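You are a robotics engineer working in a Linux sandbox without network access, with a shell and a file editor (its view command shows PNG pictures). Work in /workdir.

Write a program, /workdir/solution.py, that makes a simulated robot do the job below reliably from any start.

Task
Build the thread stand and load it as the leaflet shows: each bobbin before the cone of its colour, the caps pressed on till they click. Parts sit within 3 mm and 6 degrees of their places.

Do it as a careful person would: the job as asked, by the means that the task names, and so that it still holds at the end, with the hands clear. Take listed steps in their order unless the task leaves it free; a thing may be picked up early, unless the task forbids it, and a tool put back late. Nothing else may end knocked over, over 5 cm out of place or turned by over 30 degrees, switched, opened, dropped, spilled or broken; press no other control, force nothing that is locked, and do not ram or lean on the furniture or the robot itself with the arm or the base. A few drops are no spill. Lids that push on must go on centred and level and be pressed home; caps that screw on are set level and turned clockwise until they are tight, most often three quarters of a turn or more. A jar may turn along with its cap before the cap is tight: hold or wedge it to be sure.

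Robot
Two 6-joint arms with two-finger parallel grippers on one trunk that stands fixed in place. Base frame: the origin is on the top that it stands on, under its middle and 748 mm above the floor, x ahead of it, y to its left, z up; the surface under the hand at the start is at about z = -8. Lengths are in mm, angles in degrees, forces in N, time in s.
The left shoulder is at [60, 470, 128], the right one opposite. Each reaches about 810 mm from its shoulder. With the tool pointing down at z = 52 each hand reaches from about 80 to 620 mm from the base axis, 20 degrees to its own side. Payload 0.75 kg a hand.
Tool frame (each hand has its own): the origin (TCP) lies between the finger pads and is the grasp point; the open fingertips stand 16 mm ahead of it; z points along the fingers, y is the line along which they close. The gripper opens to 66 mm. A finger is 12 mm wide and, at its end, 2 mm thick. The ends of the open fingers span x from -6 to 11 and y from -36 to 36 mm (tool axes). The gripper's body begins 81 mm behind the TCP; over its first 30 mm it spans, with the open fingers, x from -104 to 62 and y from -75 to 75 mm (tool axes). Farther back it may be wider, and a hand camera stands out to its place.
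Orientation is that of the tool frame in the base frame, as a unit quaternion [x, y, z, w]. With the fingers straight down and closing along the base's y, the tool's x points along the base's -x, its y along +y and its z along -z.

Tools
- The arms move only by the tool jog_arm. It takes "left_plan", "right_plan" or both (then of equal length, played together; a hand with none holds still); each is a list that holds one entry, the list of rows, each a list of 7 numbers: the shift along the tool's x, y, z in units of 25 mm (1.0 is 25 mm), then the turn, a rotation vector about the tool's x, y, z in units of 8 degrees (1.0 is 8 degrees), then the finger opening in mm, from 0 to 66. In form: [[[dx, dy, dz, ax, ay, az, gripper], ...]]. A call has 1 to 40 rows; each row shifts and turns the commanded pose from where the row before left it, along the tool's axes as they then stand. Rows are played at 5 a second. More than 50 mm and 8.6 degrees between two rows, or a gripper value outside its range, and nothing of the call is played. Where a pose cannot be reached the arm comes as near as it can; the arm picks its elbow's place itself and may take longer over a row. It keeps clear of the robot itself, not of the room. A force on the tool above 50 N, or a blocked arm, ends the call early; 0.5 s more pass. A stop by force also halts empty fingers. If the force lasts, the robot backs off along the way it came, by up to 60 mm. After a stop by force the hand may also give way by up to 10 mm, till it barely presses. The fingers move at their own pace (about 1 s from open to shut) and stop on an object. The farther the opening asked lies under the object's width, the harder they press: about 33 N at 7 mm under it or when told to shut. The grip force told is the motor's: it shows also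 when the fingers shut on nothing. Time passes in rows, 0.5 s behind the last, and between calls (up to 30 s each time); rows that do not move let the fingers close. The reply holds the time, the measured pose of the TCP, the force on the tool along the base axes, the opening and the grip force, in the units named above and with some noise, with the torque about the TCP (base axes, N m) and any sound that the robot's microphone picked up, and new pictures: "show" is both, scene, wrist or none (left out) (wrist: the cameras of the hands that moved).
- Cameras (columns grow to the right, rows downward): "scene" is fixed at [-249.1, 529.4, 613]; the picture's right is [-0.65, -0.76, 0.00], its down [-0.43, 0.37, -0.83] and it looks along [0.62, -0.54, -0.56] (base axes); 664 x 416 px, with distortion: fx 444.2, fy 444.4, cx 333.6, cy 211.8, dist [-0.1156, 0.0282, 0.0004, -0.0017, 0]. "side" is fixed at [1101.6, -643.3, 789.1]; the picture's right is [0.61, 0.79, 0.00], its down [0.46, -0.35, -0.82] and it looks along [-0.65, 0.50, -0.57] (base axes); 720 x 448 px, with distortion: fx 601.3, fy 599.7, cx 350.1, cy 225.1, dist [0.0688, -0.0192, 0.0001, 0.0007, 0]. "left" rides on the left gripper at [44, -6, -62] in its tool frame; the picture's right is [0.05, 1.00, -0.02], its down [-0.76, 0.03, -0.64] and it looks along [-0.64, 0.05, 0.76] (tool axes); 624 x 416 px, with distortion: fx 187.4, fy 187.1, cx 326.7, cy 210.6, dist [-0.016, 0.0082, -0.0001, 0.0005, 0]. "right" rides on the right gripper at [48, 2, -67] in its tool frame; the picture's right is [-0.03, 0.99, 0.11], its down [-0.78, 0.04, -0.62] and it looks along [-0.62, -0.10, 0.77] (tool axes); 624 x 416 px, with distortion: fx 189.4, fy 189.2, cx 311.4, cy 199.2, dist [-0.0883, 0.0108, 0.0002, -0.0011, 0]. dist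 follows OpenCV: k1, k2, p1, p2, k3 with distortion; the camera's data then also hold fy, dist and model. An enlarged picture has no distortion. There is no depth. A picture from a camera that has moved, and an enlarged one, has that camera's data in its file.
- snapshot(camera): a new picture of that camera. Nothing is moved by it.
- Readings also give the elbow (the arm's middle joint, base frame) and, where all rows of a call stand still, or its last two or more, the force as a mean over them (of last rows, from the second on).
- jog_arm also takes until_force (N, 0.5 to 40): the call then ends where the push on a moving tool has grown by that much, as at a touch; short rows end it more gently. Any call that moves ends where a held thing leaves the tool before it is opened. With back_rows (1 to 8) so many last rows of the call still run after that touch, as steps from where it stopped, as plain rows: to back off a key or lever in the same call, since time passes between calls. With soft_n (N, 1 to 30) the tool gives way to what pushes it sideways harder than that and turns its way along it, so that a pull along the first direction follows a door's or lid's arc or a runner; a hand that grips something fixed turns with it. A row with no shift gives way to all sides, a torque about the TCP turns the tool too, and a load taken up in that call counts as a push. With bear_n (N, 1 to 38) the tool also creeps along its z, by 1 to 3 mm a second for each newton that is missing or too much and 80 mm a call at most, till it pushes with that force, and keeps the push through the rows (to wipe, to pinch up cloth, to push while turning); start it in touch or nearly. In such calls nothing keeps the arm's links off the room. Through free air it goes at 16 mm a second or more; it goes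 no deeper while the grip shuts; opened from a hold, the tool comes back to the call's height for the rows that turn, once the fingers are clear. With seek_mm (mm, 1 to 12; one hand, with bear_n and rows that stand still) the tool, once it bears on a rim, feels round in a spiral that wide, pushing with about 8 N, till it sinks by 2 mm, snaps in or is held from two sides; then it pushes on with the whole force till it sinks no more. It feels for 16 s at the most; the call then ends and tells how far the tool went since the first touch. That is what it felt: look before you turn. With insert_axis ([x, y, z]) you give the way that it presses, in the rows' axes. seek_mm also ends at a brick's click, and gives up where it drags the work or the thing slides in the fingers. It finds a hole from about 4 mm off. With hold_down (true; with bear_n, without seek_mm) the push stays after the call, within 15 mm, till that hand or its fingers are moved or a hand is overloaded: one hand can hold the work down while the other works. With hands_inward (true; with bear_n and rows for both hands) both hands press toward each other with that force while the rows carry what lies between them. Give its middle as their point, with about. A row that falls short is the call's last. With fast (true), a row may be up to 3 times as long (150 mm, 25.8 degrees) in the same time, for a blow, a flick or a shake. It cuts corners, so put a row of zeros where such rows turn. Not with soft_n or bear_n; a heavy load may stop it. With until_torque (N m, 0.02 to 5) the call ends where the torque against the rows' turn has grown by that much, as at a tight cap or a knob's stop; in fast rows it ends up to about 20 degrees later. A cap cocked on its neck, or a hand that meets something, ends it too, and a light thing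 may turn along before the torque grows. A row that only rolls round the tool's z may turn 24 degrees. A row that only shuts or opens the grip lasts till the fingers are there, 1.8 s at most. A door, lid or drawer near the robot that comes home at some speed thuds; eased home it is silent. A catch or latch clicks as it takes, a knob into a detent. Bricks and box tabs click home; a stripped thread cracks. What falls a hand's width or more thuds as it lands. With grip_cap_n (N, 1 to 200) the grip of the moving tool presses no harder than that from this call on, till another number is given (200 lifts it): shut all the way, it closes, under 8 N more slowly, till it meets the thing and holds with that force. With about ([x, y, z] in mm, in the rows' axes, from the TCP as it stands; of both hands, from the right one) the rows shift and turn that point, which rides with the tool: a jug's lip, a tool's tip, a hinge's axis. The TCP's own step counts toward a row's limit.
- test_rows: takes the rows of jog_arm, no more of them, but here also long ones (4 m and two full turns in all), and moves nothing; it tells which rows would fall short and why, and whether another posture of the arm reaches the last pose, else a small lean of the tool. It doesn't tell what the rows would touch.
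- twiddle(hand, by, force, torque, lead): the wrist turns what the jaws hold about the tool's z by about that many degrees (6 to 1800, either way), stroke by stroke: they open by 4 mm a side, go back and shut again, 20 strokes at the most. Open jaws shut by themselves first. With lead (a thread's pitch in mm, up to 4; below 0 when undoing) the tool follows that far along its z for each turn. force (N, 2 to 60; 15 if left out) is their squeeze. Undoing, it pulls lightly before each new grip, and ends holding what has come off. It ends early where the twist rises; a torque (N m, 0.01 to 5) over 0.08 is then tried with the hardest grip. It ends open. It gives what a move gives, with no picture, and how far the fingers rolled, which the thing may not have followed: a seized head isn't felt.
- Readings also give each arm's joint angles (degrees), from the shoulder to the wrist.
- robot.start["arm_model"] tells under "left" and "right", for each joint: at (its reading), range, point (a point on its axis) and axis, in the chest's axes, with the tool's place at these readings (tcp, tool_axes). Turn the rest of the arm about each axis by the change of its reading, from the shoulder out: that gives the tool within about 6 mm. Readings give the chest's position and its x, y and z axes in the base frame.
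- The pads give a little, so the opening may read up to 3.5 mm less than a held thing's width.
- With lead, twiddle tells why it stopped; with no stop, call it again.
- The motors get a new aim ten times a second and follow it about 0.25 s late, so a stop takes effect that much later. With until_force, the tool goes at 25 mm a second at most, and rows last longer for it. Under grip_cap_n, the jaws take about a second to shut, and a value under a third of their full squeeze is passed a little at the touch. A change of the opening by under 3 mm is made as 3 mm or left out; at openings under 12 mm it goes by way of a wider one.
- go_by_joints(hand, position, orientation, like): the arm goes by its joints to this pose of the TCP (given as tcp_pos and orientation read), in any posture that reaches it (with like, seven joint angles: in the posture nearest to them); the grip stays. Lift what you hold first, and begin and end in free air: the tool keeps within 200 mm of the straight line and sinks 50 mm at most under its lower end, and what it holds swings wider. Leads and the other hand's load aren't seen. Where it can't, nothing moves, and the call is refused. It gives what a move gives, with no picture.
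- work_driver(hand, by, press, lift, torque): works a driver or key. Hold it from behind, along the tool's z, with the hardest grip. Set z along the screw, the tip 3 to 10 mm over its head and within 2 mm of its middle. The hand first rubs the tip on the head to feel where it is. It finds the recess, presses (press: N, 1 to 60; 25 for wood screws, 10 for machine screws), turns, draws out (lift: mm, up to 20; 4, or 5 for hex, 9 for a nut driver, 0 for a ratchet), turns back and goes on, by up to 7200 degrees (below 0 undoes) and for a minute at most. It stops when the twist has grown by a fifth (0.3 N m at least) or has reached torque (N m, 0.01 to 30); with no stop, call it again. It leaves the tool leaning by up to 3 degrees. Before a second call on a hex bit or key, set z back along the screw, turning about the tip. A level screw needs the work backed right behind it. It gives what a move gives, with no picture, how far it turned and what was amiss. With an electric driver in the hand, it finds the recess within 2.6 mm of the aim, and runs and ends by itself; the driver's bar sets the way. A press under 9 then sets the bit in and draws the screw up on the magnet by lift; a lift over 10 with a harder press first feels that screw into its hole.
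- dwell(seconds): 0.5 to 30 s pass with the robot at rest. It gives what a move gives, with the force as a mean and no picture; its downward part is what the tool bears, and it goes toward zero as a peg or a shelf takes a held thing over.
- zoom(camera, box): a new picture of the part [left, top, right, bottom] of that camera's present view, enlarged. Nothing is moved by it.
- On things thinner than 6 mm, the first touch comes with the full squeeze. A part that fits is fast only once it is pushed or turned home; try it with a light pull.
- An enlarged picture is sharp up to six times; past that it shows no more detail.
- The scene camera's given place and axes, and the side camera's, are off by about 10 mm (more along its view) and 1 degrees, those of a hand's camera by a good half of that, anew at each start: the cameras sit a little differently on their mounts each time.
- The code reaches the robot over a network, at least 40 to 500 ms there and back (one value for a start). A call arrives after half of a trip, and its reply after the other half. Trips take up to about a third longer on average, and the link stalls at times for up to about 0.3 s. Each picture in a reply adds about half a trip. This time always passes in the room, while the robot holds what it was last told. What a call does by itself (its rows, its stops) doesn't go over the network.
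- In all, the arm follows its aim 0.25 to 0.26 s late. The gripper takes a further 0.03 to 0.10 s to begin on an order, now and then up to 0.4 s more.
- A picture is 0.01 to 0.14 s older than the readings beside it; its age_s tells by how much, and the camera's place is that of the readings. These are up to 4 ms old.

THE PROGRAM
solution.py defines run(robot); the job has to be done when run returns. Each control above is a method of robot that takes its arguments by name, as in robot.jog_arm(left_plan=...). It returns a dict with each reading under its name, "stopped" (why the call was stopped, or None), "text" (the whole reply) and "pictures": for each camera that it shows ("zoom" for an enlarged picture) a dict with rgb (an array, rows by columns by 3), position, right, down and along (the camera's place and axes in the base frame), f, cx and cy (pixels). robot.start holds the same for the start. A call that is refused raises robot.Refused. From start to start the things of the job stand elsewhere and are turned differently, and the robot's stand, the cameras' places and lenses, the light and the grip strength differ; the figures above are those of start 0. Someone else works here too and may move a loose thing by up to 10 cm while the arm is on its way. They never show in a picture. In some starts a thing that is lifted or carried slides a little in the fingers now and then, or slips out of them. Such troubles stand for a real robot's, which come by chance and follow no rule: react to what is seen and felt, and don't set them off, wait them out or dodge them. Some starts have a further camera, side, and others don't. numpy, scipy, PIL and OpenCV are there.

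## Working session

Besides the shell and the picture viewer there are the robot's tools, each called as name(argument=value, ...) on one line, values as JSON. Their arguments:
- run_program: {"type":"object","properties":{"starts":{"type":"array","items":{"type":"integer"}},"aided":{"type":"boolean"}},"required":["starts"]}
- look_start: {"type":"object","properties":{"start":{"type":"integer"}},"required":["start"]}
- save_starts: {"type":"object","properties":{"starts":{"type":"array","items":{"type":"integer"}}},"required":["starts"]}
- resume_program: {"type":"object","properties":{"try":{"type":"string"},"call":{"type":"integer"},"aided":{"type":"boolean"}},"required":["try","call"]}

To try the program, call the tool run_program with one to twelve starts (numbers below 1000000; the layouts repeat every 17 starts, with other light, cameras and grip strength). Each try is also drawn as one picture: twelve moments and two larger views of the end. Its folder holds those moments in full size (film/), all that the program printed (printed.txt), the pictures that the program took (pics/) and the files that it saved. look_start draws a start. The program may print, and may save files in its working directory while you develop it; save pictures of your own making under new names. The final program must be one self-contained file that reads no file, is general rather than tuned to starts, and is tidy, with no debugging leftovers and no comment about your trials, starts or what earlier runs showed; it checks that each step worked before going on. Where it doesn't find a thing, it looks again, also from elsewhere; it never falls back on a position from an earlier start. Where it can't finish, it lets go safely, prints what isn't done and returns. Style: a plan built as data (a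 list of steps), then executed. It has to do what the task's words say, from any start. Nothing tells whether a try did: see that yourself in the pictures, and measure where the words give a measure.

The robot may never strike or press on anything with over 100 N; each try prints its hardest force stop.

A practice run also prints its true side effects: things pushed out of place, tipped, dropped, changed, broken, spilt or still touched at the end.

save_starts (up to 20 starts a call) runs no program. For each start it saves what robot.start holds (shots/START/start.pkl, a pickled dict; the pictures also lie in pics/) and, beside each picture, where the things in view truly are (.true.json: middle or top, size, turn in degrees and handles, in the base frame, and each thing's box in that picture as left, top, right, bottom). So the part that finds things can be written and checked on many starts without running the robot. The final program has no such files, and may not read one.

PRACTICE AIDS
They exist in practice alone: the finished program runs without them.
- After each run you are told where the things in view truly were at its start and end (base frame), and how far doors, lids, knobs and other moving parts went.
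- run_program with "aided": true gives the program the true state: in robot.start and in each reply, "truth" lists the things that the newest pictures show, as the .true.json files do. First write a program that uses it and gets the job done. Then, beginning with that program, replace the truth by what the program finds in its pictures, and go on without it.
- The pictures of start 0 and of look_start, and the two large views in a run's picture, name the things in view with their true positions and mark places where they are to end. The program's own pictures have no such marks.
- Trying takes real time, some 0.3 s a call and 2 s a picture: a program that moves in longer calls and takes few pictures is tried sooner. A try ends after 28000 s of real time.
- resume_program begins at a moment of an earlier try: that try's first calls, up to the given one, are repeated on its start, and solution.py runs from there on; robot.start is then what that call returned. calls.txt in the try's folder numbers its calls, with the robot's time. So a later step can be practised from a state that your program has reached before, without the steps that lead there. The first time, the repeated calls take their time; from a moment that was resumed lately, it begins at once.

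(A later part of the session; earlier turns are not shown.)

```bash
cd /workdir && cat dev/log.py dev/build.sh dev/lp.py dev/mq.py dev/pk.py dev/s.py dev/v.py dev/mv.py dev/ed.py; ls runs | tail -30; free -m
```

```text
# ---- dev logging
import pickle, time, traceback
np.set_printoptions(precision=1,suppress=True,linewidth=190)
LOG=[]; OUT=open('o.txt','w'); STATE={'calls':0,'t':0,'p':0}
def fmt(v):
    if isinstance(v,np.ndarray) and v.ndim==1: return '['+' '.join('%.1f'%x for x in v)+']'
    return '%.2f'%v if isinstance(v,(float,np.floating)) else str(v)
def note(*a): print('[%d p%d]'%(STATE['calls'],STATE['p']-1),*map(fmt,a),file=OUT,flush=True)
say=note; MAXCALLS=2200; MAXPICS=230
import resource, builtins
def print(*a,**k): builtins.print(*a,**k) if k else note('PRINT',*a)
class Spy:
    def __init__(s,r): s.r=r; s.start=r.start; s.Refused=r.Refused; s.truth=r.start.get('truth')
    def __getattr__(s,n):
        def f(**k):
            if STATE['calls']>MAXCALLS or STATE['p']>MAXPICS: raise SystemExit('dev cut-off')
            z=getattr(s.r,n)(**k); STATE['calls']+=1; STATE['t']=z.get('time',STATE['t']); s.last=z
            if z.get('truth'): s.truth=z['truth']
            if n not in('zoom','snapshot'):
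                ex=[l for l in z['text'].split('\n') if not l.startswith(('left_','right_','time','chest','stops so far')) and 'joints allow' not in l]
                if ex: note('   !!',[e[:160] for e in ex])
            return z
        return f
_look=Arm.look
def look(s,*a,**k):
    p=_look(s,*a,**k); d=dict(s.robot.last['pictures']['zoom']); d['rgb']=cv2.imencode('.png',d['rgb'])[1]
    p.no=STATE['p']; STATE['p']+=1; sc=STATE['job'].scene
    LOG.append(dict(kind='pic',no=p.no,call=STATE['calls'],hand=s.name,data=d,pose=p.pose,joints=p.joints,opening=s.opening,lens_pose=s.lens_pose(),state=s.calibration.state.copy(),cov=s.calibration.covariance.copy(),scale=s.calibration.scale,truth=s.robot.truth,tag=traceback.extract_stack()[-2].name,fits=[],parts=sc and [(q.pose,q.seat) for q in sc.parts],leaflet=sc and sc.leaflet.pose))
    p.entry=LOG[-1]
    return p
Arm.look=look
_play=Arm.play
def play(s,aims,**k):
    try: return _play(s,aims,**k)
    finally: LOG.append(dict(kind='move',call=STATE['calls'],hand=s.name,aim=s.inverse(aims[-1]),joints=s.joints,force=s.force,torque=s.robot.last.get(s.name+'_wrist_torque'),opening=s.opening,order=s.order,rows=len(aims),lead=s.lead.copy(),rising=s.rising.copy(),tags=[f.name for f in traceback.extract_stack()[-6:-1]]))
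Arm.play=play
_fit=fit
def fit(picture,body,pivot,covariance,reach,blockers=(),start=None):
    m=_fit(picture,body,pivot,covariance,reach,blockers,start)
    if hasattr(picture,'entry') and picture.no==STATE['p']-1 and len(picture.entry['fits'])<5:
        sc=STATE['job'].scene; name=sc and next((n for n,v in sc.shapes.items() if v is body.shape),None)
        picture.entry['fits'].append(dict(px=picture.outline(Body(body.shape,m.pose),blockers)[1],support=m.support,name=name,pose=m.pose,start=body.pose,cam=picture.pose))
    return m
_init=Job.__init__
def init(s,r): STATE['job']=s; _init(s,r)
Job.__init__=init
_run=run
def run(robot):
    robot=Spy(robot); LOG.append(dict(kind='start',r=dict(robot.start)))
    try: _run(robot)
    except SystemExit: note('CUT')
    finally: note('end cpu %.0f t %.0f mem %d'%(time.process_time(),STATE['t'],resource.getrusage(0).ru_maxrss/1024)); pickle.dump(LOG,open('log.pkl','wb'))
#!/bin/bash
# build.sh [lib|dev files...] -> solution.py ; always also dev/sol.py (library only). note(...) lines are dev only.
cd /workdir
python3 - "$@" <<'PY'
import glob,sys,re
t='\n\n\n'.join(open(f).read().strip('\n') for f in sorted(glob.glob('src/*.py')))+'\n'
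open('dev/sol.py','w').write(t+'def note(*a): pass\n')
if not sys.argv[1:]: open('solution.py','w').write(re.sub(r'(?m)^ *note\(.*\n','',t))
elif sys.argv[1:]!=['lib']: open('solution.py','w').write(t+''.join('\n\n'+open('dev/'+f).read() for f in sys.argv[1:]))
PY
# helpers for logged pictures
from common import *
import sol
from sol import *
def load(run):
    d=glob.glob(f'/workdir/runs/{run}*')
    return pickle.load(open(sorted(d)[0]+'/log.pkl','rb'))
def pics(L): return [e for e in L if e['kind']=='pic']
def pic(e):
    d=dict(e['data']); d['rgb']=cv2.imdecode(d['rgb'],1)
    p=Picture(d); p.read=p.pose; p.pose=e['pose']; p.joints=e['joints']; p.fingers=Body(fingers(e['opening']),inv(e['lens_pose'])); return p
def bgr(p): return np.ascontiguousarray(np.uint8(np.clip(p.rgb,0,255))[:,:,::-1])
def label(im,t):
    im=np.ascontiguousarray(im); cv2.putText(im,t,(3,14),0,.45,(0,0,0),3);cv2.putText(im,t,(3,14),0,.45,(0,255,255),1); return im
class FakeRobot:
    def __init__(s,start): s.start=start
    def go_by_joints(s,**k): pass
def rig(L):
    cal=Calibration(); r=FakeRobot(L[0]['r']); return cal,{n:Arm(r,n,cal) for n in('left','right')}
def draw(im,p,body,col=(0,0,255),k=1,blockers=()):
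    px=p.outline(body,blockers)[1]
    for u,v in px: cv2.circle(im,(int((u+.5)*k*16-8),int((v+.5)*k*16-8)),14,col,-1,cv2.LINE_AA,4)
    return im
def big(p,k): return cv2.resize(bgr(p),None,fx=k,fy=k,interpolation=cv2.INTER_CUBIC)
def tri(obs):
    A=np.zeros((3,3));b=np.zeros(3)
    for p,uv in obs:
        d=unit(p.rays(np.array([uv],float))[0]); M=np.eye(3)-np.outer(d,d); A+=M; b+=M@p.eye
    return np.linalg.solve(A,b)
def onz(p,uv,z):
    d=p.rays(np.array([uv],float))[0]; return p.eye+d*(z-p.eye[2])/d[2]
def standpose(e): return shift(*e['state'][:3])@turn('z',e['state'][3])
RUNS=[f'011_start{s}' for s in range(102,111)]+[f'012_start{s}' for s in range(111,119)]
def recal(L):
    E=pics(L); cal,A=rig(L); st=E[-1]['state']; st=st.copy() if len(st)==48 else np.r_[st[:5],st[[0,1,3]],st[5:]]; cal.state=st.copy(); stand=kit(1)['stand']; lm=furnishings(1)['landmarks']; o=''
    for e in E:
        if e['tag'] not in('cal','survey'): continue
        a=A[e['hand']]; p=a.register(pic(e))
        if e['tag']=='cal': a.observe_fingers(p)
        o+=' '+'.S'[a.observe(p,stand,cal.stand,4,.7) is not None]+'.T'[a.observe(p,lm,cal.tray,5,.6,[Body(stand,cal.stand())]) is not None]
    cal.note=o
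    return cal,A
def crop(p,px,w,t=''):
    c=(px.min(0)+px.max(0))/2; k=w/(np.ptp(px,axis=0).max()*1.25)
    M=np.array([[-k,0,w/2+k*c[0]],[0,-k,w/2+k*c[1]]]); im=cv2.warpAffine(bgr(p),M,(w,w),flags=cv2.INTER_CUBIC); im=np.uint8(255*(im/255.)**.7)
    for u,v in px@M[:,:2].T+M[:,2]: cv2.circle(im,(int(u*16),int(v*16)),20,(255,255,0),-1,cv2.LINE_AA,4)
    return label(im,t)
# mq.py run pic [count]: joint increments of moves after that picture
from lp import *
for k in range(1,len(sys.argv),2):
    L=load(sys.argv[k].replace('/','_start')); cal,A=rig(L); on=False; last=None; print('==',sys.argv[k:k+2])
    for e in L:
        if e['kind']=='pic': on=e['no']==int(sys.argv[k+1]); cal.state=e['state']
        if e['kind']=='move':
            if on:
                f=lambda v:' '.join('%4.0f'%(100*x) if abs(x)>.015 else '   .' for x in v)
                print(e['call'],e['tags'][-3][:5],'daim',f((e['aim']-last['aim'])[:5]),'| dq',f((e['joints']-last['joints'])[:5]),'| lag',f((e['aim']-e['joints'])[1:5]),'z%.1f F%.1f'%(A[e['hand']].tool(e['joints'])[2,3],e['force'][2]))
            last=e
# pk.py run : pecks in radial/tangential terms
import sys,re,glob,numpy as np
num=lambda s:[float(x) for x in re.findall(r'-?\d+\.?\d*',s)]
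rows=[]
for f in sorted(glob.glob('/workdir/runs/'+sys.argv[1].replace('/','_start')+'*/o.txt')):
    cur=None
    for l in open(f):
        m=re.match(r'\[(\d+) p(-?\d+)\] +(\S+) ?(.*)',l)
        if not m: continue
        c,p,k,r=m.groups(); w=r.split()
        if k=='pick':
            cur=dict(run=f.split('/')[3][9:],kind=w[1],arm=w[2],tilt=float(w[-2]),pecks=[],p=p); rows.append(cur); s=1 if w[2]=='right' else -1; R=np.array([[.55,s*.83],[-s*.83,.55]])
        elif k=='poise': po=num(r)
        elif k=='target': tg=R@num(r)[2:4]
        elif k=='peck': v=num(r); cur['pecks'].append((R@v[:2],v[2],v[3],v[4],po[0],po[1],tg))
        elif k=='miss': cur['miss']=R@num(r)[:2]
for kind in('bobbin','pin','cone','cap','mast','bar'):
    K=[r for r in rows if r['kind']==kind and r['pecks']]
    if not K: continue
    ok=np.array([p[0] for r in K for p in r['pecks'] if p[1]<-2.8]); 
    print(kind,len(K),'parts',sum(len(r['pecks']) for r in K),'pecks; entered at',ok.mean(0).round(2),ok.std(0).round(2),'poise calls',np.mean([p[4] for r in K for p in r['pecks']]).round(1))
    if len(sys.argv)>2:
      for r in K:
        if len(r['pecks'])>=int(sys.argv[2]): print('  ',r['run'],'p'+r['p'],'t%.0f'%r['tilt'],' '.join('(%.1f %.1f z%.1f F%.0f)'%(*p[0],p[1],p[2]) for p in r['pecks']))
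# s.py run... : one line per run: pecks per part, troubles
import sys,re,glob
for a in sys.argv[1:]:
  for f in sorted(glob.glob('/workdir/runs/'+a.replace('/','_start')+'*/o.txt')):
    o=f.split('/')[3][4:]+':'
    for l in open(f):
        m=re.match(r'\[(\d+) p(-?\d+)\] +(\S+) ?(.*)',l)
        if not m: continue
        c,p,k,r=m.groups(); w=r.split()
        if k=='pick': o+=f' {w[1][:2]}'+(f'(t{float(w[-2]):.0f})' if float(w[-2])>45 else '')
        elif k=='target': o+='.'
        elif k=='peck': o=o[:-1]+'|'
        elif k=='relay': o+='>'
        elif k=='free' and abs(float(w[1]))>2.2: o+='C'
        elif k=='CUT' or k=='PRINT' and w[0]!='Trying': o+=' '+k[0]+':'+r[:50]
        elif k=='click_home': o+='K'+w[1][0]
        elif k=='sits' and w[2]!='None': o+='?'
        elif k=='TROUBLE': o+=f'<{c} p{p} {" ".join(w[2:])[:28]}>'
        elif k=='search': o+=f' S{w[0]}'
        elif k=='end': o+=f' [{c} calls {r}]'
    print(o[:700])
# v.py cols width run:no,no ... -> /tmp/a.png (logged pictures, upright, with fitted outlines)
from lp import *
cols,w=int(sys.argv[1]),int(sys.argv[2]); ims=[]
for arg in sys.argv[3:]:
    r,nos=arg.split(':'); r=r.replace('/','_start') ; E=pics(load(r))
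    for n in nos.split(','):
        e=E[int(n)]; im=bgr(pic(e))
        if im.mean()<90: im=np.uint8(255*(im/255.)**.6)
        for f,c in zip(e['fits'],[(0,0,255),(0,255,0),(255,0,255),(255,255,0),(0,255,255)]):
            for u,v in f['px']: cv2.circle(im,(int(u*16),int(v*16)),18,c,-1,cv2.LINE_AA,4)
        im=cv2.resize(im[::-1,::-1],(w,w*2//3),interpolation=cv2.INTER_AREA)
        ims.append(label(im,f"{r[9:]} p{n} {e['tag']} "+' '.join('%.2f'%f['support'] for f in e['fits'])))
cv2.imwrite('/tmp/a.png',grid(ims,cols))
# mv.py run a b : moves between calls a..b
from lp import *
def show(run,a,b):
    L=load(run.replace('/','_start')); cal,A=rig(L); st=None
    for e in L:
        if e['kind']=='pic': cal.state=e['state']
        if e['kind']=='move' and a<=e['call']<=b:
            arm=A[e['hand']]; T=arm.tool(e['joints']); G=arm.tool(e['aim'])
            print(e['call'],e['tags'][-3:],'tcp',T[:3,3].round(1),'aim-',(G[:3,3]-T[:3,3]).round(1),'q',(e['aim']-e['joints']).round(1),'F',e['force'],'w',e['opening'],round(e['order']),e['rows'])
for k in range(1,len(sys.argv),3): show(sys.argv[k],int(sys.argv[k+1]),int(sys.argv[k+2]))
def sub(f,*pairs):
    f='/workdir/src/'+f if not f.startswith('/') else f
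    import glob; f=glob.glob(f+'*')[0]; t=open(f).read()
    for a,b in zip(pairs[::2],pairs[1::2]):
        if isinstance(a,tuple):
            i=t.index(a[0]); j=t.index(a[1],i+1) if a[1] else len(t); t=t[:i]+b+t[j:]
        else:
            assert t.count(a)==1,(t.count(a),a); t=t.replace(a,b)
    open(f,'w').write(t)
011_start110
012_start111
012_start112
012_start113
012_start114
012_start115
012_start116
012_start117
012_start118
013_start102
013_start107
013_start110
014_start107
015_start119
015_start120
015_start121
015_start122
015_start123
015_start126
015_start131
015_start134
016_start134
017_start134
018_start134
019_start119
019_start121
019_start122
019_start126
019_start131
019_start134
               total        used        free      shared  buff/cache   available
Mem:            3984         365        3363          13         493        3619
Swap:              0           0           0
```

```bash
cd /workdir && cat src/20_vision.py; sed -n 205,222p src/10_geometry.py
```

```text
# ------------------------------------------------------------------------------------ vision

RIM = 2.0       # of edges this close together, the outermost is taken for a contour
BLOOM = 1.4     # how far blur moves an edge toward its dark side, by its contrast


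class Picture:
    """A camera's picture with its lens and the pose from which it is believed to be taken."""

    def __init__(self, data):
        self.lens = np.array([[data["f"], 0, data["cx"]],
                              [0, data.get("fy", data["f"]), data["cy"]], [0, 0, 1.0]])
        self.rgb = np.array(data["rgb"], np.float32)
        if data.get("dist") is not None:
            self.rgb = cv2.undistort(self.rgb, self.lens, np.array(data["dist"], float))
        self.size = np.array(self.rgb.shape[1::-1])
        self.pose = frame(np.transpose([data["right"], data["down"], data["along"]]),
                          data["position"])
        self.joints = None
        self.fingers = None     # as a body in the camera's frame
        self.widened = {}

    @property
    def eye(self):
        return self.pose[:3, 3]

    def project(self, points):
        local = (np.asarray(points) - self.eye) @ (self.pose[:3, :3] @ self.lens.T)
        depth = local[..., 2:]
        return np.where(depth > 5, local[..., :2] / np.maximum(depth, 5), -1e4)

    def per_mm(self, points):
        """Pixels to the millimetre at these points."""
        return self.lens[0, 0] / np.maximum((points - self.eye) @ self.pose[:3, 2], 5)

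    def rays(self, pixels):
        return np.c_[pixels, np.ones(len(pixels))] @ (self.pose[:3, :3] @ inv(self.lens)).T

    def shows(self, points, blockers=()):
        """Which points lie in the picture with no finger or other blocker in front of them."""
        pixels = self.project(points)
        shown = ((pixels > 3) & (pixels < self.size - 4)).all(-1)
        if self.fingers:
            blockers = [*blockers, (self.fingers.shape, self.pose @ self.fingers.pose)]
        return shown & ~self.blocked(points, blockers)

    def blocked(self, points, blockers):
        hidden, sights = np.zeros(len(points), bool), unit(points - self.eye)
        for shape, pose in blockers:
            towards = carry(pose, shape.middle) - self.eye
            near = towards @ towards - (sights @ towards) ** 2 < shape.radius ** 2
            if near.any():
                back = inv(pose)
                margin = 0.5 if shape.radius < 90 else -1.5     # a base does not hide what is on it
                hidden[near] |= shape.hides(carry(back, points[near]), carry(back, self.eye), margin)
        return hidden

    def colours(self, pixels):
        flat = np.float32(pixels).reshape(-1, pixels.shape[-2], 2)
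        found = cv2.remap(self.rgb, flat, None, cv2.INTER_LINEAR, borderMode=cv2.BORDER_REPLICATE)
        return found.reshape(*pixels.shape[:-1], 3)

    def outline(self, body, blockers=()):
        """The points of a body's outline that show, their pixels, the normals and the outer sides."""
        samples = body.shape.outline(carry(inv(body.pose), self.eye))
        samples = samples[self.shows(carry(body.pose, samples[:, :3]), blockers)]
        points = carry(body.pose, samples[:, :3])
        pixels = self.project(points)
        along = unit(self.project(carry(body.pose, samples[:, :3] + 0.1 * samples[:, 3:6])) - pixels)
        return points, pixels, along[:, ::-1] * [1, -1], samples[:, 6]

    def edges_across(self, pixels, normals, reach):
        """The offsets and strengths (0 to 1) of the edges met along each normal."""
        steps = spread(reach + 2, 0.5)
        rays = pixels[:, None] + steps[:, None] * normals[:, None]
        aside = 1.5 * (normals[:, ::-1] * [1, -1])[:, None]
        left, middle, right = (self.colours(rays + k * aside) for k in (-1, 0, 1))
        level, slope = (gaussian_filter1d(left + middle + right, 1.8, axis=1, order=k) for k in (0, 1))
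        across = norm(slope, axis=2) / 2.6
        lengthwise = norm(gaussian_filter1d(right - left, 1.8, axis=1), axis=2)[:, 1:-1] / 5.2
        before, here, after = across[:, :-2], across[:, 1:-1], across[:, 2:]
        peak = (here > before) & (here >= after) & (here > self.grain) & (here > 1.5 * lengthwise)
        fine = 0.25 * (before - after) / np.minimum(before - 2 * here + after, -1e-6)
        fine += BLOOM * (slope.sum(2) / (level.sum(2) + 20))[:, 1:-1]
        return steps[1:-1] + peak * fine, peak * here / (here + 3 * self.grain)

    def gradients(self):
        smooth = cv2.GaussianBlur(self.rgb, (0, 0), 0.7)
        return [cv2.Sobel(smooth, -1, dx, 1 - dx, scale=1 / 8) for dx in (1, 0)]

    @cached_property
    def grain(self):
        """The slope of brightness that noise alone reaches."""
        across, down = self.gradients()
        return 0.4 + 1.5 * np.sqrt(np.percentile((across ** 2 + down ** 2).mean(2)[::3, ::3], 30))

    @cached_property
    def strokes(self):
        """Eight maps of the thinned edges' strength (0 to 200), one for each direction of the normal."""
        across, down = self.gradients()
        double = ((across + 1j * down) ** 2).mean(2)
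        slope, normal = np.sqrt(abs(double)), np.angle(double) / 2
        rows, columns = np.indices(slope.shape, np.float32)
        for sign in (-1, 1):
            beside = cv2.remap(np.sqrt(abs(double)), columns + sign * np.cos(normal),
                               rows + sign * np.sin(normal), cv2.INTER_LINEAR)
            slope = slope * (slope >= beside)
        strength = slope ** 2 / (slope ** 2 + (1.6 * self.grain) ** 2)
        return [np.uint8(0.5 + 200 * strength * np.clip(2.6 * np.cos(2 * normal - k * np.pi / 4) - 1.4, 0, 1))
                for k in range(8)]

    def edge_maps(self, slack):
        """The strokes, widened by slack (pixels); 255 where nothing can be seen."""
        radius = max(1, int(round(slack)))
        if radius not in self.widened:
            disc = cv2.getStructuringElement(cv2.MORPH_ELLIPSE, (2 * radius + 1,) * 2)
            maps = np.array([cv2.GaussianBlur(cv2.dilate(stroke, disc), (0, 0), 0.5 * radius)
                             for stroke in self.strokes])
            maps[:, ~self.unhidden] = 255
            self.widened = dict([*self.widened.items()][-2:]) | {radius: maps}
        return self.widened[radius]

    @cached_property
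    def unhidden(self):
        width, height = self.size
        rows, columns = np.linspace(0, height - 1, 70), np.linspace(0, width - 1, 104)
        shown = self.shows(self.eye + 300 * self.rays(lattice(rows, columns, [0])[:, 1::-1]))
        return cv2.resize(np.float32(shown).reshape(70, 104), (width, height)) > 0.9


def scan(pictures, body, moves, slack, blockers=()):
    """How much of a body's outline lies within slack (mm) of edges, for each of many shifts."""
    hits, seen = np.zeros(len(moves)), np.zeros(len(moves))
    for picture in pictures:
        samples = body.shape.outline(carry(inv(body.pose), picture.eye))
        samples = samples[~picture.blocked(carry(body.pose, samples[:, :3]), blockers)]
        samples = samples[::1 + len(samples) // 75]
        if len(samples) < 8:
            continue
        points = carry(body.pose, samples[:, :3])
        along = picture.project(points + 0.1 * samples[:, 3:6] @ body.pose[:3, :3].T) \
            - picture.project(points)
        direction = np.round(np.arctan2(along[:, 1], along[:, 0]) * 8 / np.pi + 4).astype(int) % 8
        maps = picture.edge_maps(min(slack * picture.per_mm(points).min(), 12))
        to_picture = picture.pose[:3, :3] @ picture.lens.T
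        u, v, depth = (np.float32((points - picture.eye) @ axis) + np.float32(moves @ axis)[:, None]
                       for axis in to_picture.T)
        column, row = (np.clip(w / np.maximum(depth, 1) + 0.5, 0, size - 1).astype(np.int32)
                       for w, size in zip((u, v), picture.size))
        found = maps[direction, row, column]
        hits += (found * (found < 255)).mean(1) / 200
        seen += (found < 255).mean(1)
    return hits / (seen + 0.5)


Match = namedtuple("Match", "pose step covariance support count")


def fit(picture, body, pivot, covariance, reach, blockers=(), start=None):
    """Moves a body till its outline lies on the picture's edges.

    The body shifts and turns in the pivot's frame, as far as the covariance lets it. Edges are
    first sought within reach (mm). The match's support is the share of the outline that found one.
    """
    prior, relative = inv(covariance), inv(pivot) @ body.pose
    step = np.zeros(6) if start is None else offset(inv(pivot) @ start @ inv(relative))
    information, support = prior, np.zeros(1)
    for width in np.geomspace(reach, 0.5, 4):
        at = pivot @ nudge(step)
        points, pixels, normals, outside = picture.outline(Body(body.shape, at @ relative), blockers)
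        if len(points) < 8:
            return Match(body.pose, np.zeros(6), covariance, 0.0, 0)
        window = np.hypot(width * picture.per_mm(points), 1.5)
        normals[outside < 0] *= -1
        rim = int(2 * RIM * picture.per_mm(points).mean())
        offsets, strengths = picture.edges_across(pixels, normals, min(1.3 * window.max() + rim / 2, 60))
        beyond = np.zeros_like(strengths)
        for k in range(1, rim):
            beyond[:, :-k] = np.maximum(beyond[:, :-k], strengths[:, k:])
        outermost = 1 - abs(outside[:, None]) * np.clip(4 * beyond - 1.3, 0, 0.95)
        local, rows = carry(inv(at), points), np.arange(len(points))
        slopes = np.stack([((picture.project(carry(pivot @ nudge(step + tiny), local)) - pixels)
                            * normals).sum(1) * 100 for tiny in 0.01 * np.eye(6)], 1)
        slopes[np.abs(slopes).max(1) > 1e3] = 0
        change = np.zeros(6)
        for narrowing in (0.7, 0.6, 0.5, 0.4):
            sigma = narrowing * window
            misses = offsets - (slopes @ change)[:, None]
            votes = strengths * np.exp(-0.5 * (misses / sigma[:, None]) ** 2)
            best, support = (votes * outermost).argmax(1), votes.max(1)
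            weighted = slopes.T * (votes * outermost)[rows, best] / sigma ** 2
            information = weighted @ slopes + prior
            change = np.linalg.solve(information, weighted @ offsets[rows, best] - prior @ step)
        step = step + change
    return Match(pivot @ nudge(step) @ relative, step, inv(information),
                 np.minimum(support / 0.35, 1).mean(), len(support))


def leeway(*sigmas):
    """The covariance for how far each of a pose's six numbers may be off."""
    return np.diag(np.square(sigmas, dtype=float))


def seek(picture, body, reach, turning=0.0, blockers=()):
    """Fits a resting body that may be this far (mm, degrees) from where it is thought to be."""
    outline = carry(body.pose, body.shape.outline(carry(inv(body.pose), picture.eye))[:, :3])
    pivot, extent = shift(*outline.mean(0)), norm(outline - outline.mean(0), axis=1).max()
    step = np.clip(reach / 25, 1, 2.5)
    close = step == 1 and picture.per_mm(pivot[:3, 3]) > 2.8        # then its size tells its height
    moves = lattice(spread(reach, step), spread(reach, step), (-3, 0, 3) if close else [0])
    found = []
    for yaw in spread(turning, 100 * step / extent):
        pose = pivot @ turn("z", yaw) @ inv(pivot) @ body.pose
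        scores = scan([picture], Body(body.shape, pose), moves, step, blockers)
        scores -= 0.03 * norm(moves, axis=1) / reach
        found.append((scores.max(), shift(*moves[scores.argmax()]), pose))
    _, move, pose = max(found, key=lambda entry: entry[0])
    upright = abs(pose[2, 2]) > 0.99        # else it may lean on something
    doubt = leeway(2, 2, 1.5 if close else 0.3, 0.6, 0.6, 3) if upright else leeway(3, 3, 3 if close else 1, 3, 3, 3)
    return fit(picture, Body(body.shape, move @ pose), move @ pivot, doubt, 1.5 + step, blockers)


def plate_guesses(picture, guess):
    """Poses at which a pale plate with a row of four holes shows near the guess, best first."""
    stand = kit(1.0)["stand"]
    xs, ys = spread(230, 2.5), spread(330, 2.5)
    ground = lattice(xs, ys, [0])
    places = carry(guess, ground)
    pale = picture.colours(picture.project(places).reshape(len(xs), len(ys), 2)).min(2)
    shown = picture.shows(places).reshape(pale.shape)
    level = np.percentile(pale[shown], [35, 95]).mean()
    pale = np.float32(np.tanh((pale - level) / 25) * shown)
    us, vs = spread(100, 2.5), spread(175, 2.5)
    found = []
    for size, yaw in itertools.product(np.arange(0.82, 1.15, 0.03), spread(24, 2)):
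        x, y, _ = carry(turn("z", -yaw), lattice(us, vs, [0]) / size).T
        outside = np.maximum(abs(x) - stand.corners[:, 0].max(), abs(y) - stand.corners[:, 1].max())
        hole = np.hypot(x - HOLE_X, np.abs(y[:, None] - PITCH).min(1))
        pattern = np.select([hole < 6, hole < 10, abs(outside) < 10], [-5, 3, -np.sign(outside)])
        scores = cv2.matchTemplate(pale, np.float32(pattern).reshape(len(us), -1), cv2.TM_CCORR)
        i, j = np.unravel_index(scores.argmax(), scores.shape)
        pose = guess @ shift(xs[i] - us[0], ys[j] - vs[0]) @ turn("z", yaw)
        pose[:3, 3] = picture.eye + (pose[:3, 3] - picture.eye) / size
        found.append((scores[i, j] / size, pose))
    return [pose for _, pose in sorted(found, key=lambda entry: -entry[0])[:6]]
    stand_pieces = [lattice((-66, 66), (-145, 145), (-PLATE, 0)),
                    lattice((SOCKET_X - 9.8, SOCKET_X + 9.8), (-9.8, 9.8), (0, SOCKET))]
    stand_edges = [rectangle(66, 145, 0, 6), ring(7.0, SOCKET, 16, SOCKET_X),
                   *(ring(5.4, 0, 14, HOLE_X, y) for y in PITCH)]
    bar_edges = [rectangle(9, 120, 14, 8), ring(4.4, 14, 20),
                 *(ring(2.5, 14, 8, 0, y) for y in PITCH)]
    return {
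        "stand": Shape(stand_pieces, stand_edges, scale),
        "bar": Shape([lattice((-9, 9), (-120, 120), (0, 14))], bar_edges, scale,
                     [rectangle(9, 120, 0, 8)]),
        "socket": Shape(stand_pieces[1:], [ring(7.3, SOCKET, 30, SOCKET_X)], scale,
                        [rectangle(9.8, 9.8, SOCKET, 2.5, SOCKET_X),
                         *(line(foot, foot + SOCKET * UP, 14) for foot in stand_pieces[1][::2])]),
        "peg": Lathe([[(2.75, 0), (2.75, 12.8), (1.55, 14)]], [(2.75, 12.8)], scale),
        "bobbin": Lathe([[(10, 0), (10.25, 0.25), (10.25, 0.8)], [(9.05, 0.8), (9.05, 10.9)],
                         [(10.25, 10.9), (10.25, 11.45), (10, 11.7)]], [(3.3, 0.45), (3.3, 11.25)], scale),
        "pin": Lathe([[(3.8, 0), (5, 1.2), (5, 14)], [(16, 14.2), (16, 17.4), (15.4, 18)],
                      [(6, 18), (6, 96.2), (4.2, 98)]], [], scale),
```

```bash
cd /workdir/dev && python3 s.py 019 && grep -n -B8 -A3 "missed" ../runs/019_start121/o.txt | grep -v PRINT | cut -c1-170 | head -70
```

```text
start119: bo|| bo|| bo| bo||| pi||| pi| pi| pi|| co|| co| co| co| ca||KT ca|||KT ca|KT ca|KT ma| ba.|?? P:The stand is built and loaded. [1094 calls cpu 46 t 1758 mem 319]
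start121: bo|| bo| bo||||CC bo<259 p48 the fingers missed it> S2 bo<274 p52 the fingers missed it> S2 bo|||||||| pi|||| pi|| pi| pi||| co| co|| co| co| ca|KT ca|||||KT ca<1189 p154 the fingers missed it> S2 ca<1204 p158 the fingers missed it> S2 ca<1219 p162 the fingers missed it> S2 ca<1234 p166 the fingers missed it> S2 ca<1249 p170 the fingers missed it> S2 ca<1264 p174 the fingers missed it> S2 ca<1279 p178 the fingers missed it> S2 ca<1294 p182 the fingers missed it> S2 ca<1309 p186 the fingers missed it> S2 ca<1324 p190 the fingers missed it> S2 ca<1339 p194 the fingers missed it> S2 ca<1354 p198 the fingers missed it> S2 ca<1369 p202 the fingers missed it> S2 ca<1384 p206 the fingers 
start122: bo| bo| bo|| bo| pi|| pi|| pi| pi(t95)> pi(t55)| co| co| co|| co| ca|||KT ca|KT ca<875 p124 it is not where it was seen> S2 ca|KT ca|KT ma| ba| P:The stand is built and loaded. [1103 calls cpu 77 t 1964 mem 361]
start126: bo| bo| bo| bo| pi| pi<232 p51 stopped in row 8 (left hand)> S2 pi| P:Giving up: the grey pin at station 2 keeps failing P:Not done: the grey pin at station 2; the grey pin  [286 calls cpu 519 t 585 mem 350]
start131: bo> bo| bo| bo||| bo| pi| pi| pi| pi(t95)> pi(t55)| co| co| co| co| ca||KT ca||KT ca||||KT ca<948 p128 the fingers missed it> S2 ca<963 p132 the fingers missed it> S2 ca|..|KT ma|| ba| P:The stand is built and loaded. [1205 calls cpu 105 t 2006 mem 348]
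start134: bo||| bo||| bo|| bo| pi| pi| pi| pi|| co> co| co| co| co| ca||KT ca|KT ca|KT ca|KT ma|| ba| P:The stand is built and loaded. [1064 calls cpu 52 t 1907 mem 345]
81-[241 p45]   free [-2.0 3.0 2.0] 0.60
82-[245 p46]   free [-2.0 3.0 3.0] 0.62
83-[251 p47]   sits green bobbin None 0.94 [0.7 0.8 1.8 -0.2 0.0 0.0]
84-[253 p48] pick blue bobbin right 0.03 0.92 [0.2 0.4 2.1] tilt 5.00 True
85-[254 p48]       off [0.5 0.8 1.2]
86-[255 p48]       off [0.2 1.1 0.5]
87-[256 p48]   at [0.2 -0.3 -0.1]
88-[257 p48]   width 26.10 19.01
89:[259 p48] TROUBLE blue bobbin the fingers missed it
90-[260 p48] search 2 ['blue bobbin']
91-[266 p51] found blue bobbin 0.84 0.84 [-86.3 -336.4 -20.6] 1.00
93-[268 p52] pick blue bobbin right 0.03 0.90 [-0.1 -0.1 2.6] tilt 5.00 True
94-[269 p52]       off [-0.4 0.9 0.4]
95-[270 p52]       off [-0.3 0.1 0.5]
96-[271 p52]   at [-0.4 0.5 0.0]
97-[272 p52]   width 26.10 19.01
98:[274 p52] TROUBLE blue bobbin the fingers missed it
99-[275 p52] search 2 ['blue bobbin']
100-[281 p55] found blue bobbin 0.85 0.85 [-86.1 -336.6 -20.6] 1.00
102-[283 p56] pick blue bobbin right 0.03 0.91 [0.1 0.0 2.2] tilt 5.00 True
103-[284 p56]       off [-0.1 0.9 -0.3]
104-[285 p56]       off [-1.3 0.4 0.3]
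--
339-[1178 p153]       push 23.30 [-1.1 0.7 -2.0]
340-[1178 p153]    press 36 23.30 [-1.1 0.7 -2.0]
341-[1181 p153]   click_home 36 True
342-[1183 p154] pick grey cap left 0.04 0.90 [0.4 -0.6 0.9] tilt 5.00 True
343-[1184 p154]       off [2.1 -1.6 2.2]
344-[1185 p154]       off [0.3 -1.1 -0.9]
345-[1186 p154]   at [-1.0 -0.4 -0.8]
346-[1187 p154]   width 29.50 24.11
347:[1189 p154] TROUBLE grey cap the fingers missed it
348-[1190 p154] search 2 ['grey cap']
349-[1196 p157] found grey cap 0.86 0.86 [-88.7 333.8 -20.4] 1.00
351-[1198 p158] pick grey cap left 0.02 0.86 [-0.1 0.3 0.5] tilt 5.00 True
352-[1199 p158]       off [1.8 -0.5 -0.7]
353-[1200 p158]       off [0.5 -0.2 1.2]
354-[1201 p158]   at [-0.3 -0.2 -0.1]
355-[1202 p158]   width 30.90 24.11
356:[1204 p158] TROUBLE grey cap the fingers missed it
357-[1205 p158] search 2 ['grey cap']
358-[1211 p161] found grey cap 0.83 0.83 [-88.0 333.7 -20.4] 1.00
360-[1213 p162] pick grey cap left 0.02 0.87 [-0.1 0.1 0.3] tilt 5.00 True
361-[1214 p162]       off [-1.2 -0.8 0.7]
362-[1215 p162]       off [0.3 -2.1 0.1]
363-[1216 p162]   at [0.5 -1.2 -0.1]
364-[1217 p162]   width 30.80 24.11
365:[1219 p162] TROUBLE grey cap the fingers missed it
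366-[1220 p162] search 2 ['grey cap']
367-[1226 p165] found grey cap 0.85 0.85 [-87.8 334.0 -20.4] 1.00
369-[1228 p166] pick grey cap left 0.01 0.86 [-0.1 0.2 0.3] tilt 5.00 True
370-[1229 p166]       off [-0.1 -0.9 -0.1]
371-[1230 p166]       off [0.4 -0.6 0.3]
372-[1231 p166]   at [-0.2 0.2 -0.2]
373-[1232 p166]   width 30.90 24.11
374:[1234 p166] TROUBLE grey cap the fingers missed it
375-[1235 p166] search 2 ['grey cap']
376-[1241 p169] found grey cap 0.85 0.85 [-87.8 334.1 -20.4] 1.00
378-[1243 p170] pick grey cap left 0.01 0.86 [0.1 0.3 0.0] tilt 5.00 True
379-[1244 p170]       off [-0.2 0.1 0.2]
380-[1245 p170]       off [-0.3 -0.5 -0.2]
381-[1246 p170]   at [-0.0 -0.6 0.1]
382-[1247 p170]   width 30.80 24.11
383:[1249 p170] TROUBLE grey cap the fingers missed it
384-[1250 p170] search 2 ['grey cap']
385-[1256 p173] found grey cap 0.86 0.86 [-87.6 332.9 -20.5] 1.00
387-[1258 p174] pick grey cap left 0.01 0.93 [0.5 0.2 -0.3] tilt 5.00 True
388-[1259 p174]       off [0.1 -2.2 0.4]
389-[1260 p174]       off [-1.1 0.1 0.4]
390-[1261 p174]   at [0.2 -0.7 -0.2]
```

```bash
cd /workdir/dev && python3 mv.py 019/121 252 259 019/121 284 289 019/121 1183 1189 019/131 943 948 | cut -c1-210; python3 v.py 2 624 019/121:48,154 019/131:128,136; grep -n -A6 "p128\]" ../runs/019_start131/o.txt | head -12 | cut -c1-150
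```

```text
252 ['travel', 'follow', 'drive'] tcp [ 286.9 -324.8   54.8] aim- [2.7 0.5 0.7] q [-0.1  0.4 -0.5 -0.2  0.2  0.2] F [0.4 0.3 1.2] w 40.1 40 29
254 ['glide', 'follow', 'drive'] tcp [ 288.4 -323.6   38.9] aim- [2.6 0.  0.8] q [-0.4  0.2 -0.4  0.1 -0.  -0.3] F [ 0.6 -0.7  2.3] w 40.1 40 6
255 ['close_in', 'steer', 'drive'] tcp [ 288.9 -323.    29.3] aim- [ 2.6 -0.9  0.5] q [-0.3  0.2 -0.3 -0.3  0.1  0.1] F [0.  0.6 2.2] w 40.1 40 8
256 ['close_in', 'steer', 'drive'] tcp [ 289.  -324.3   22.8] aim- [ 2.8 -0.2  0.5] q [-0.1  0.2 -0.3 -0.4 -0.   0.1] F [-0.5  0.4  1.5] w 40.1 40 7
257 ['carry_out', 'pick', 'grip'] tcp [ 290.8 -329.9   21.2] aim- [1.  5.4 2.1] q [ 0.8 -0.2 -0.3  0.  -0.3 -0.6] F [ 0.4 -4.3  4.1] w 26.1 0 3
258 ['carry_out', 'pick', 'grip'] tcp [ 288.9 -325.4   21. ] aim- [2.9 0.9 2.3] q [-0.1 -0.1 -0.4 -0.1  0.1 -0.2] F [-0.8 -1.2  0.6] w 40.1 40 3
259 ['glide', 'follow', 'drive'] tcp [ 288.4 -323.9   59.2] aim- [5.3 3.5 8.8] q [ 0.1 -0.9 -1.  -0.1  0.3  0.2] F [ 1.3 -0.2 -2.5] w 40.1 40 9
284 ['glide', 'follow', 'drive'] tcp [ 288.6 -325.    37.4] aim- [ 2.2 -0.3  1. ] q [-0.2  0.  -0.2 -0.2 -0.  -0. ] F [0.1 0.3 1.8] w 41.0 40 6
285 ['close_in', 'steer', 'drive'] tcp [ 288.2 -325.2   29. ] aim- [ 3.4 -0.4  0.6] q [-0.2  0.2 -0.3 -0.5 -0.2 -0. ] F [0.  0.4 1.7] w 41.0 40 7
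286 ['close_in', 'steer', 'drive'] tcp [ 290.2 -325.2   23.7] aim- [ 2.9 -0.5 -0.3] q [-0.3  0.4 -0.3 -0.3 -0.2 -0.5] F [ 0.5 -0.4  1.6] w 41.0 40 7
287 ['carry_out', 'pick', 'grip'] tcp [ 290.5 -326.3   23.7] aim- [ 2.5  0.5 -0.3] q [-0.1  0.3 -0.3 -0.3 -0.3  0.1] F [-0.5 -0.2  7. ] w 18.1 0 3
288 ['glide', 'follow', 'drive'] tcp [ 289.1 -323.3   53.8] aim- [7.8 1.6 7.8] q [-0.7 -0.7 -1.   0.1 -0.1 -0.6] F [ 0.3  0.8 -2.5] w 18.1 0 8
289 ['travel', 'follow', 'drive'] tcp [348.1 -94.4  72.2] aim- [2.8 0.6 2.7] q [-0.2  0.1 -0.7  0.   0.5 -0.2] F [0.1 0.  2.9] w 18.1 0 27
1184 ['glide', 'follow', 'drive'] tcp [276.1 340.3  38.8] aim- [ 0.5  2.1 -0.6] q [ 0.2 -0.1  0.3  0.5 -0.4 -0.9] F [ 0.2 -1.1  1.7] w 45.8 46 6
1185 ['close_in', 'steer', 'drive'] tcp [275.2 340.7  26.7] aim- [0.7 2.7 0.9] q [ 0.3 -0.3  0.1  0.6  0.2 -1. ] F [1.2 0.1 2.2] w 45.8 46 8
1186 ['close_in', 'steer', 'drive'] tcp [276.3 341.5  22.5] aim- [-0.   2.8 -0.3] q [ 0.4 -0.2  0.3  0.4 -0.1 -0.4] F [ 0.9 -0.4  1.6] w 45.8 46 6
1187 ['carry_out', 'pick', 'grip'] tcp [276.6 346.3  21.3] aim- [-0.4 -2.   0.9] q [-0.3 -0.3  0.1 -0.1 -0.3 -0.1] F [0.9 6.2 5.5] w 29.5 0 3
1188 ['carry_out', 'pick', 'grip'] tcp [276.4 346.8  21.3] aim- [-0.2 -2.5  0.9] q [-0.4 -0.3  0.2 -0.2 -0.5  0.2] F [ 0.   0.2 -0.5] w 46.4 46 3
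1189 ['glide', 'follow', 'drive'] tcp [275.3 340.5  59.3] aim- [ 4.3 -1.9  7.4] q [ 0.2 -1.2 -0.5  0.  -0.1 -0.4] F [-0.1 -0.4 -2.9] w 46.4 46 9
943 ['glide', 'follow', 'drive'] tcp [156.8 312.2  35.1] aim- [-3.4 -0.3 -1.1] q [-1.  -0.1  0.4  0.  -0.2 -1.4] F [0.2 0.2 2.1] w 46.4 46 6
944 ['close_in', 'steer', 'drive'] tcp [154.7 311.5  27.3] aim- [-3.   0.3 -2.1] q [-0.7  0.2  0.4 -0.1 -0.4 -1.2] F [ 1.5 -0.3  1.4] w 46.4 46 8
945 ['close_in', 'steer', 'drive'] tcp [154.1 312.2  19.9] aim- [-2.6  0.2 -1.3] q [-0.7  0.   0.3  0.  -0.3 -1. ] F [ 0.9 -1.6  1.9] w 46.4 46 7
946 ['carry_out', 'pick', 'grip'] tcp [152.1 312.3  19.8] aim- [-0.6  0.1 -1.3] q [-0.2  0.1  0.3  0.1 -0.5 -2.1] F [ 0.1 -2.   6.4] w 32.2 0 3
947 ['carry_out', 'pick', 'grip'] tcp [152.8 312.5  20. ] aim- [-1.3 -0.1 -1.4] q [-0.3  0.   0.4 -0.1 -0.6 -0.8] F [-1.  -0.8  1. ] w 46.1 46 3
948 ['glide', 'follow', 'drive'] tcp [158.2 311.3  55.4] aim- [-0.4 -3.5  3.4] q [-1.  -0.9 -0.1  0.4 -0.2 -1.2] F [ 0.6 -0.5 -3.4] w 46.1 46 9
297:[942 p128] pick grey cap left 0.06 0.89 [0.8 -0.8 0.4] tilt 5.00 False
298:[943 p128]       off [2.1 1.4 -0.2]
299:[944 p128]       off [0.1 -0.1 1.0]
300:[945 p128]   at [0.2 -0.3 0.5]
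301:[946 p128]   width 32.20 25.00
302:[948 p128] TROUBLE grey cap the fingers missed it
303:[949 p128] search 2 ['grey cap']
304-[955 p131] found grey cap 0.83 0.83 [-144.3 317.7 -21.2] 1.00
305-[955 p131] PRINT Trying again, the grey cap at station 1: the fingers missed it
306-[957 p132] pick grey cap left 0.07 0.89 [1.5 -0.6 -0.3] tilt 5.00 False
307-[958 p132]       off [0.9 -0.3 0.6]
308-[959 p132]       off [0.5 0.6 0.9]
```

View /tmp/a.png

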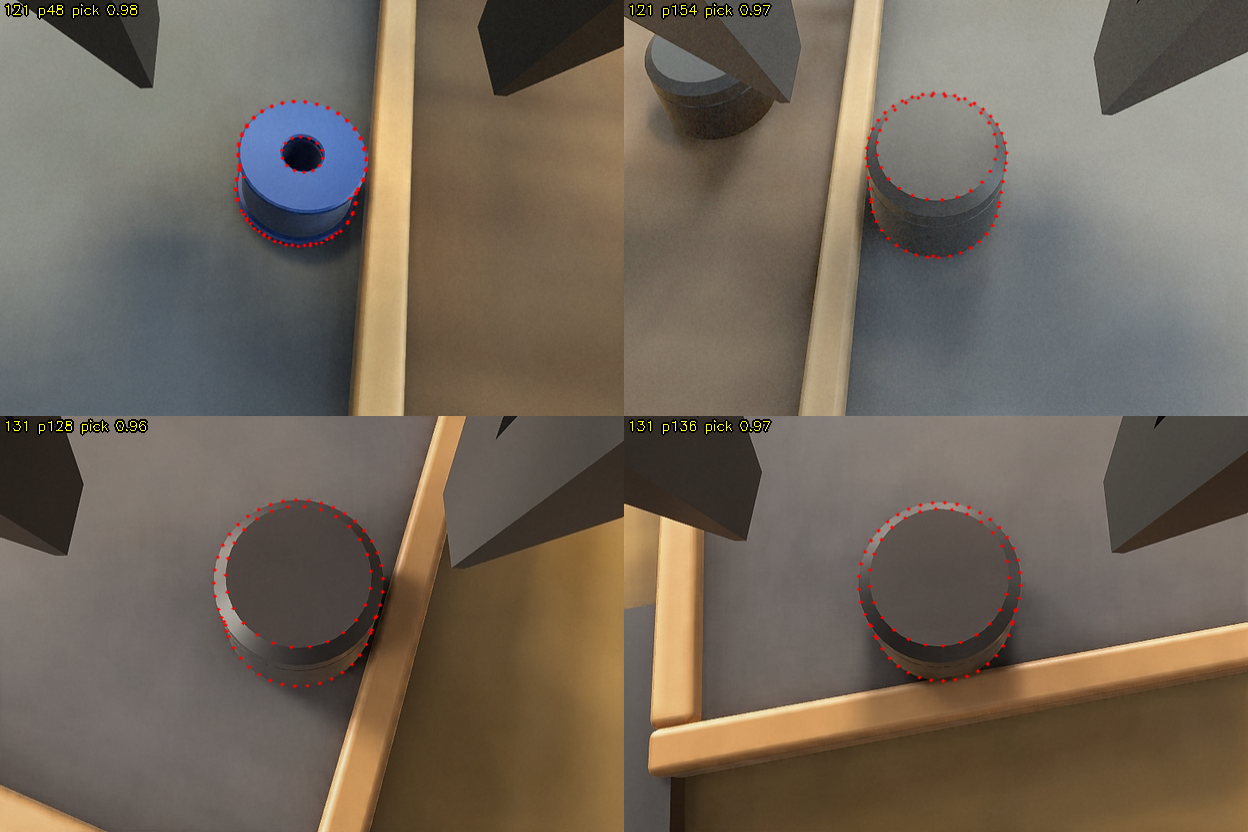

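```bash
cd /workdir
grep -l "seek_mm" runs/*/calls.txt | head; grep -c "seek_mm" runs/013*/calls.txt runs/015*/calls.txt; grep -h -i "seek\|felt\|spiral" runs/013*/o.txt runs/015*/o.txt | cut -c1-220 | head -30; ls runs/019_start121 | head -20; du -sh runs; df -h . | tail -1
```

```text
runs/013_start102/calls.txt:0
runs/013_start107/calls.txt:0
runs/013_start110/calls.txt:0
runs/015_start119/calls.txt:0
runs/015_start120/calls.txt:0
runs/015_start122/calls.txt:0
runs/015_start123/calls.txt:0
runs/015_start134/calls.txt:0
calls.txt
film
film.png
log.pkl
o.txt
pics
printed.txt
solution.py
3.3G	runs
/dev/vda        252G  4.9G   77G   6% /
```

```bash
cd /workdir/dev && python3 pk.py 019 2
```

```text
bobbin 24 parts 47 pecks; entered at [-0.67 -0.02] [0.35 0.32] poise calls 10.5
   119 p25 t15 (1.0 -0.1 z0.3 F9) (-1.1 -0.4 z-6.6 F0)
   119 p33 t5 (1.8 0.9 z-0.0 F6) (-0.4 -0.1 z-3.6 F-0)
   119 p47 t15 (2.7 0.5 z0.7 F8) (0.5 -1.5 z1.1 F6) (-1.1 -0.2 z-4.1 F1)
   121 p21 t25 (-0.2 0.3 z-1.0 F4) (0.1 -0.3 z-4.5 F-0)
   121 p35 t5 (1.5 0.3 z0.5 F5) (0.4 0.4 z0.2 F4) (0.6 0.2 z-0.7 F10) (-0.7 0.6 z-3.6 F1)
   121 p56 t5 (0.3 0.3 z-0.4 F6) (0.3 0.2 z-0.0 F4) (1.7 0.0 z0.7 F6) (-1.1 0.2 z0.2 F4) (0.9 0.7 z0.5 F6) (0.1 0.4 z0.6 F6) (2.1 -0.3 z0.5 F4) (-1.1 0.6 z-5.3 F1)
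   122 p42 t15 (2.3 0.1 z0.2 F7) (-0.9 -0.4 z-3.8 F-0)
   131 p38 t5 (1.4 1.4 z0.1 F4) (0.2 0.2 z-0.4 F7) (-1.4 -0.4 z-3.8 F0)
   134 p22 t45 (1.6 1.0 z0.4 F4) (0.4 0.4 z-0.1 F5) (-0.4 -0.3 z-3.9 F2)
   134 p32 t25 (1.1 0.2 z0.2 F4) (2.3 1.0 z0.2 F6) (-0.7 -0.2 z-4.6 F2)
   134 p42 t15 (0.9 0.5 z-0.8 F4) (-0.5 0.2 z-5.5 F2)
pin 22 parts 34 pecks; entered at [-0.78 -0.  ] [0.39 0.5 ] poise calls 12.6
   119 p57 t25 (2.0 0.1 z3.3 F4) (0.6 0.1 z-1.8 F7) (-0.8 0.1 z-3.7 F-3)
   119 p76 t5 (0.8 -0.2 z-2.2 F7) (-0.4 -0.4 z-5.7 F-0)
   121 p76 t25 (1.4 0.1 z3.4 F4) (3.0 -0.8 z0.1 F4) (2.3 -0.1 z2.2 F4) (-1.0 -0.9 z-3.6 F-0)
   121 p87 t15 (3.0 -0.5 z0.5 F6) (-0.3 0.1 z-4.8 F1)
   121 p99 t5 (2.6 0.2 z0.2 F5) (0.9 0.0 z-0.6 F9) (-1.0 -0.2 z-3.9 F1)
   122 p56 t35 (0.8 -0.6 z-1.2 F5) (-0.3 0.1 z-3.8 F0)
   122 p63 t15 (1.5 -0.1 z1.6 F4) (-0.9 0.1 z-4.8 F-0)
   134 p71 t5 (-1.4 -0.6 z-1.6 F6) (-0.2 0.0 z-3.8 F-1)
cone 20 parts 23 pecks; entered at [-0.73 -0.04] [0.7  0.79] poise calls 14.0
   119 p83 t25 (1.3 0.2 z6.1 F4) (-0.3 -1.2 z-6.0 F-0)
   121 p114 t25 (1.2 -0.2 z0.3 F4) (-1.0 -1.0 z-9.0 F-2)
   122 p94 t15 (1.9 -0.7 z1.3 F4) (-0.5 -0.3 z-3.9 F0)
cap 19 parts 35 pecks; entered at [-0.7  0. ] [0.76 0.58] poise calls 13.5
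   119 p109 t35 (1.1 -0.3 z-1.1 F4) (-0.1 -0.2 z-3.8 F0)
   119 p117 t15 (1.1 -0.2 z-1.0 F4) (1.0 0.6 z-1.7 F6) (0.6 0.1 z-5.3 F-0)
   121 p140 t15 (0.9 0.3 z-0.9 F4) (1.9 -0.1 z-0.6 F5) (2.4 0.2 z0.5 F4) (1.8 0.9 z0.6 F5) (0.3 0.3 z-5.9 F1)
   122 p108 t35 (0.9 -0.4 z-0.6 F4) (1.7 -0.8 z-1.2 F6) (-0.4 -0.7 z-5.4 F0)
   131 p100 t25 (0.4 -1.0 z-0.6 F4) (-0.7 1.1 z-5.9 F-1)
   131 p108 t5 (0.9 -0.0 z-0.7 F6) (-1.1 0.2 z-4.7 F2)
   131 p116 t5 (1.0 0.1 z-0.7 F4) (0.7 -0.1 z-0.8 F4) (0.3 0.6 z-2.2 F5) (-0.4 -1.2 z-4.2 F-3)
   131 p136 t5 (1.4 -0.4 z0.1 F4) (-1.5 0.2 z-5.2 F-1)
   134 p105 t15 (1.3 0.1 z-0.8 F4) (-1.0 0.7 z-7.3 F-1)
mast 4 parts 6 pecks; entered at [1.28 0.08] [0.19 0.21] poise calls 18.3
   131 p148 t25 (-2.1 0.7 z-2.7 F6) (1.1 -0.2 z-3.6 F4)
   134 p131 t25 (0.1 -0.1 z-2.8 F4) (1.1 0.1 z-5.8 F2)
bar 4 parts 4 pecks; entered at [0.29 0.01] [1.1  0.37] poise calls 11.2
```

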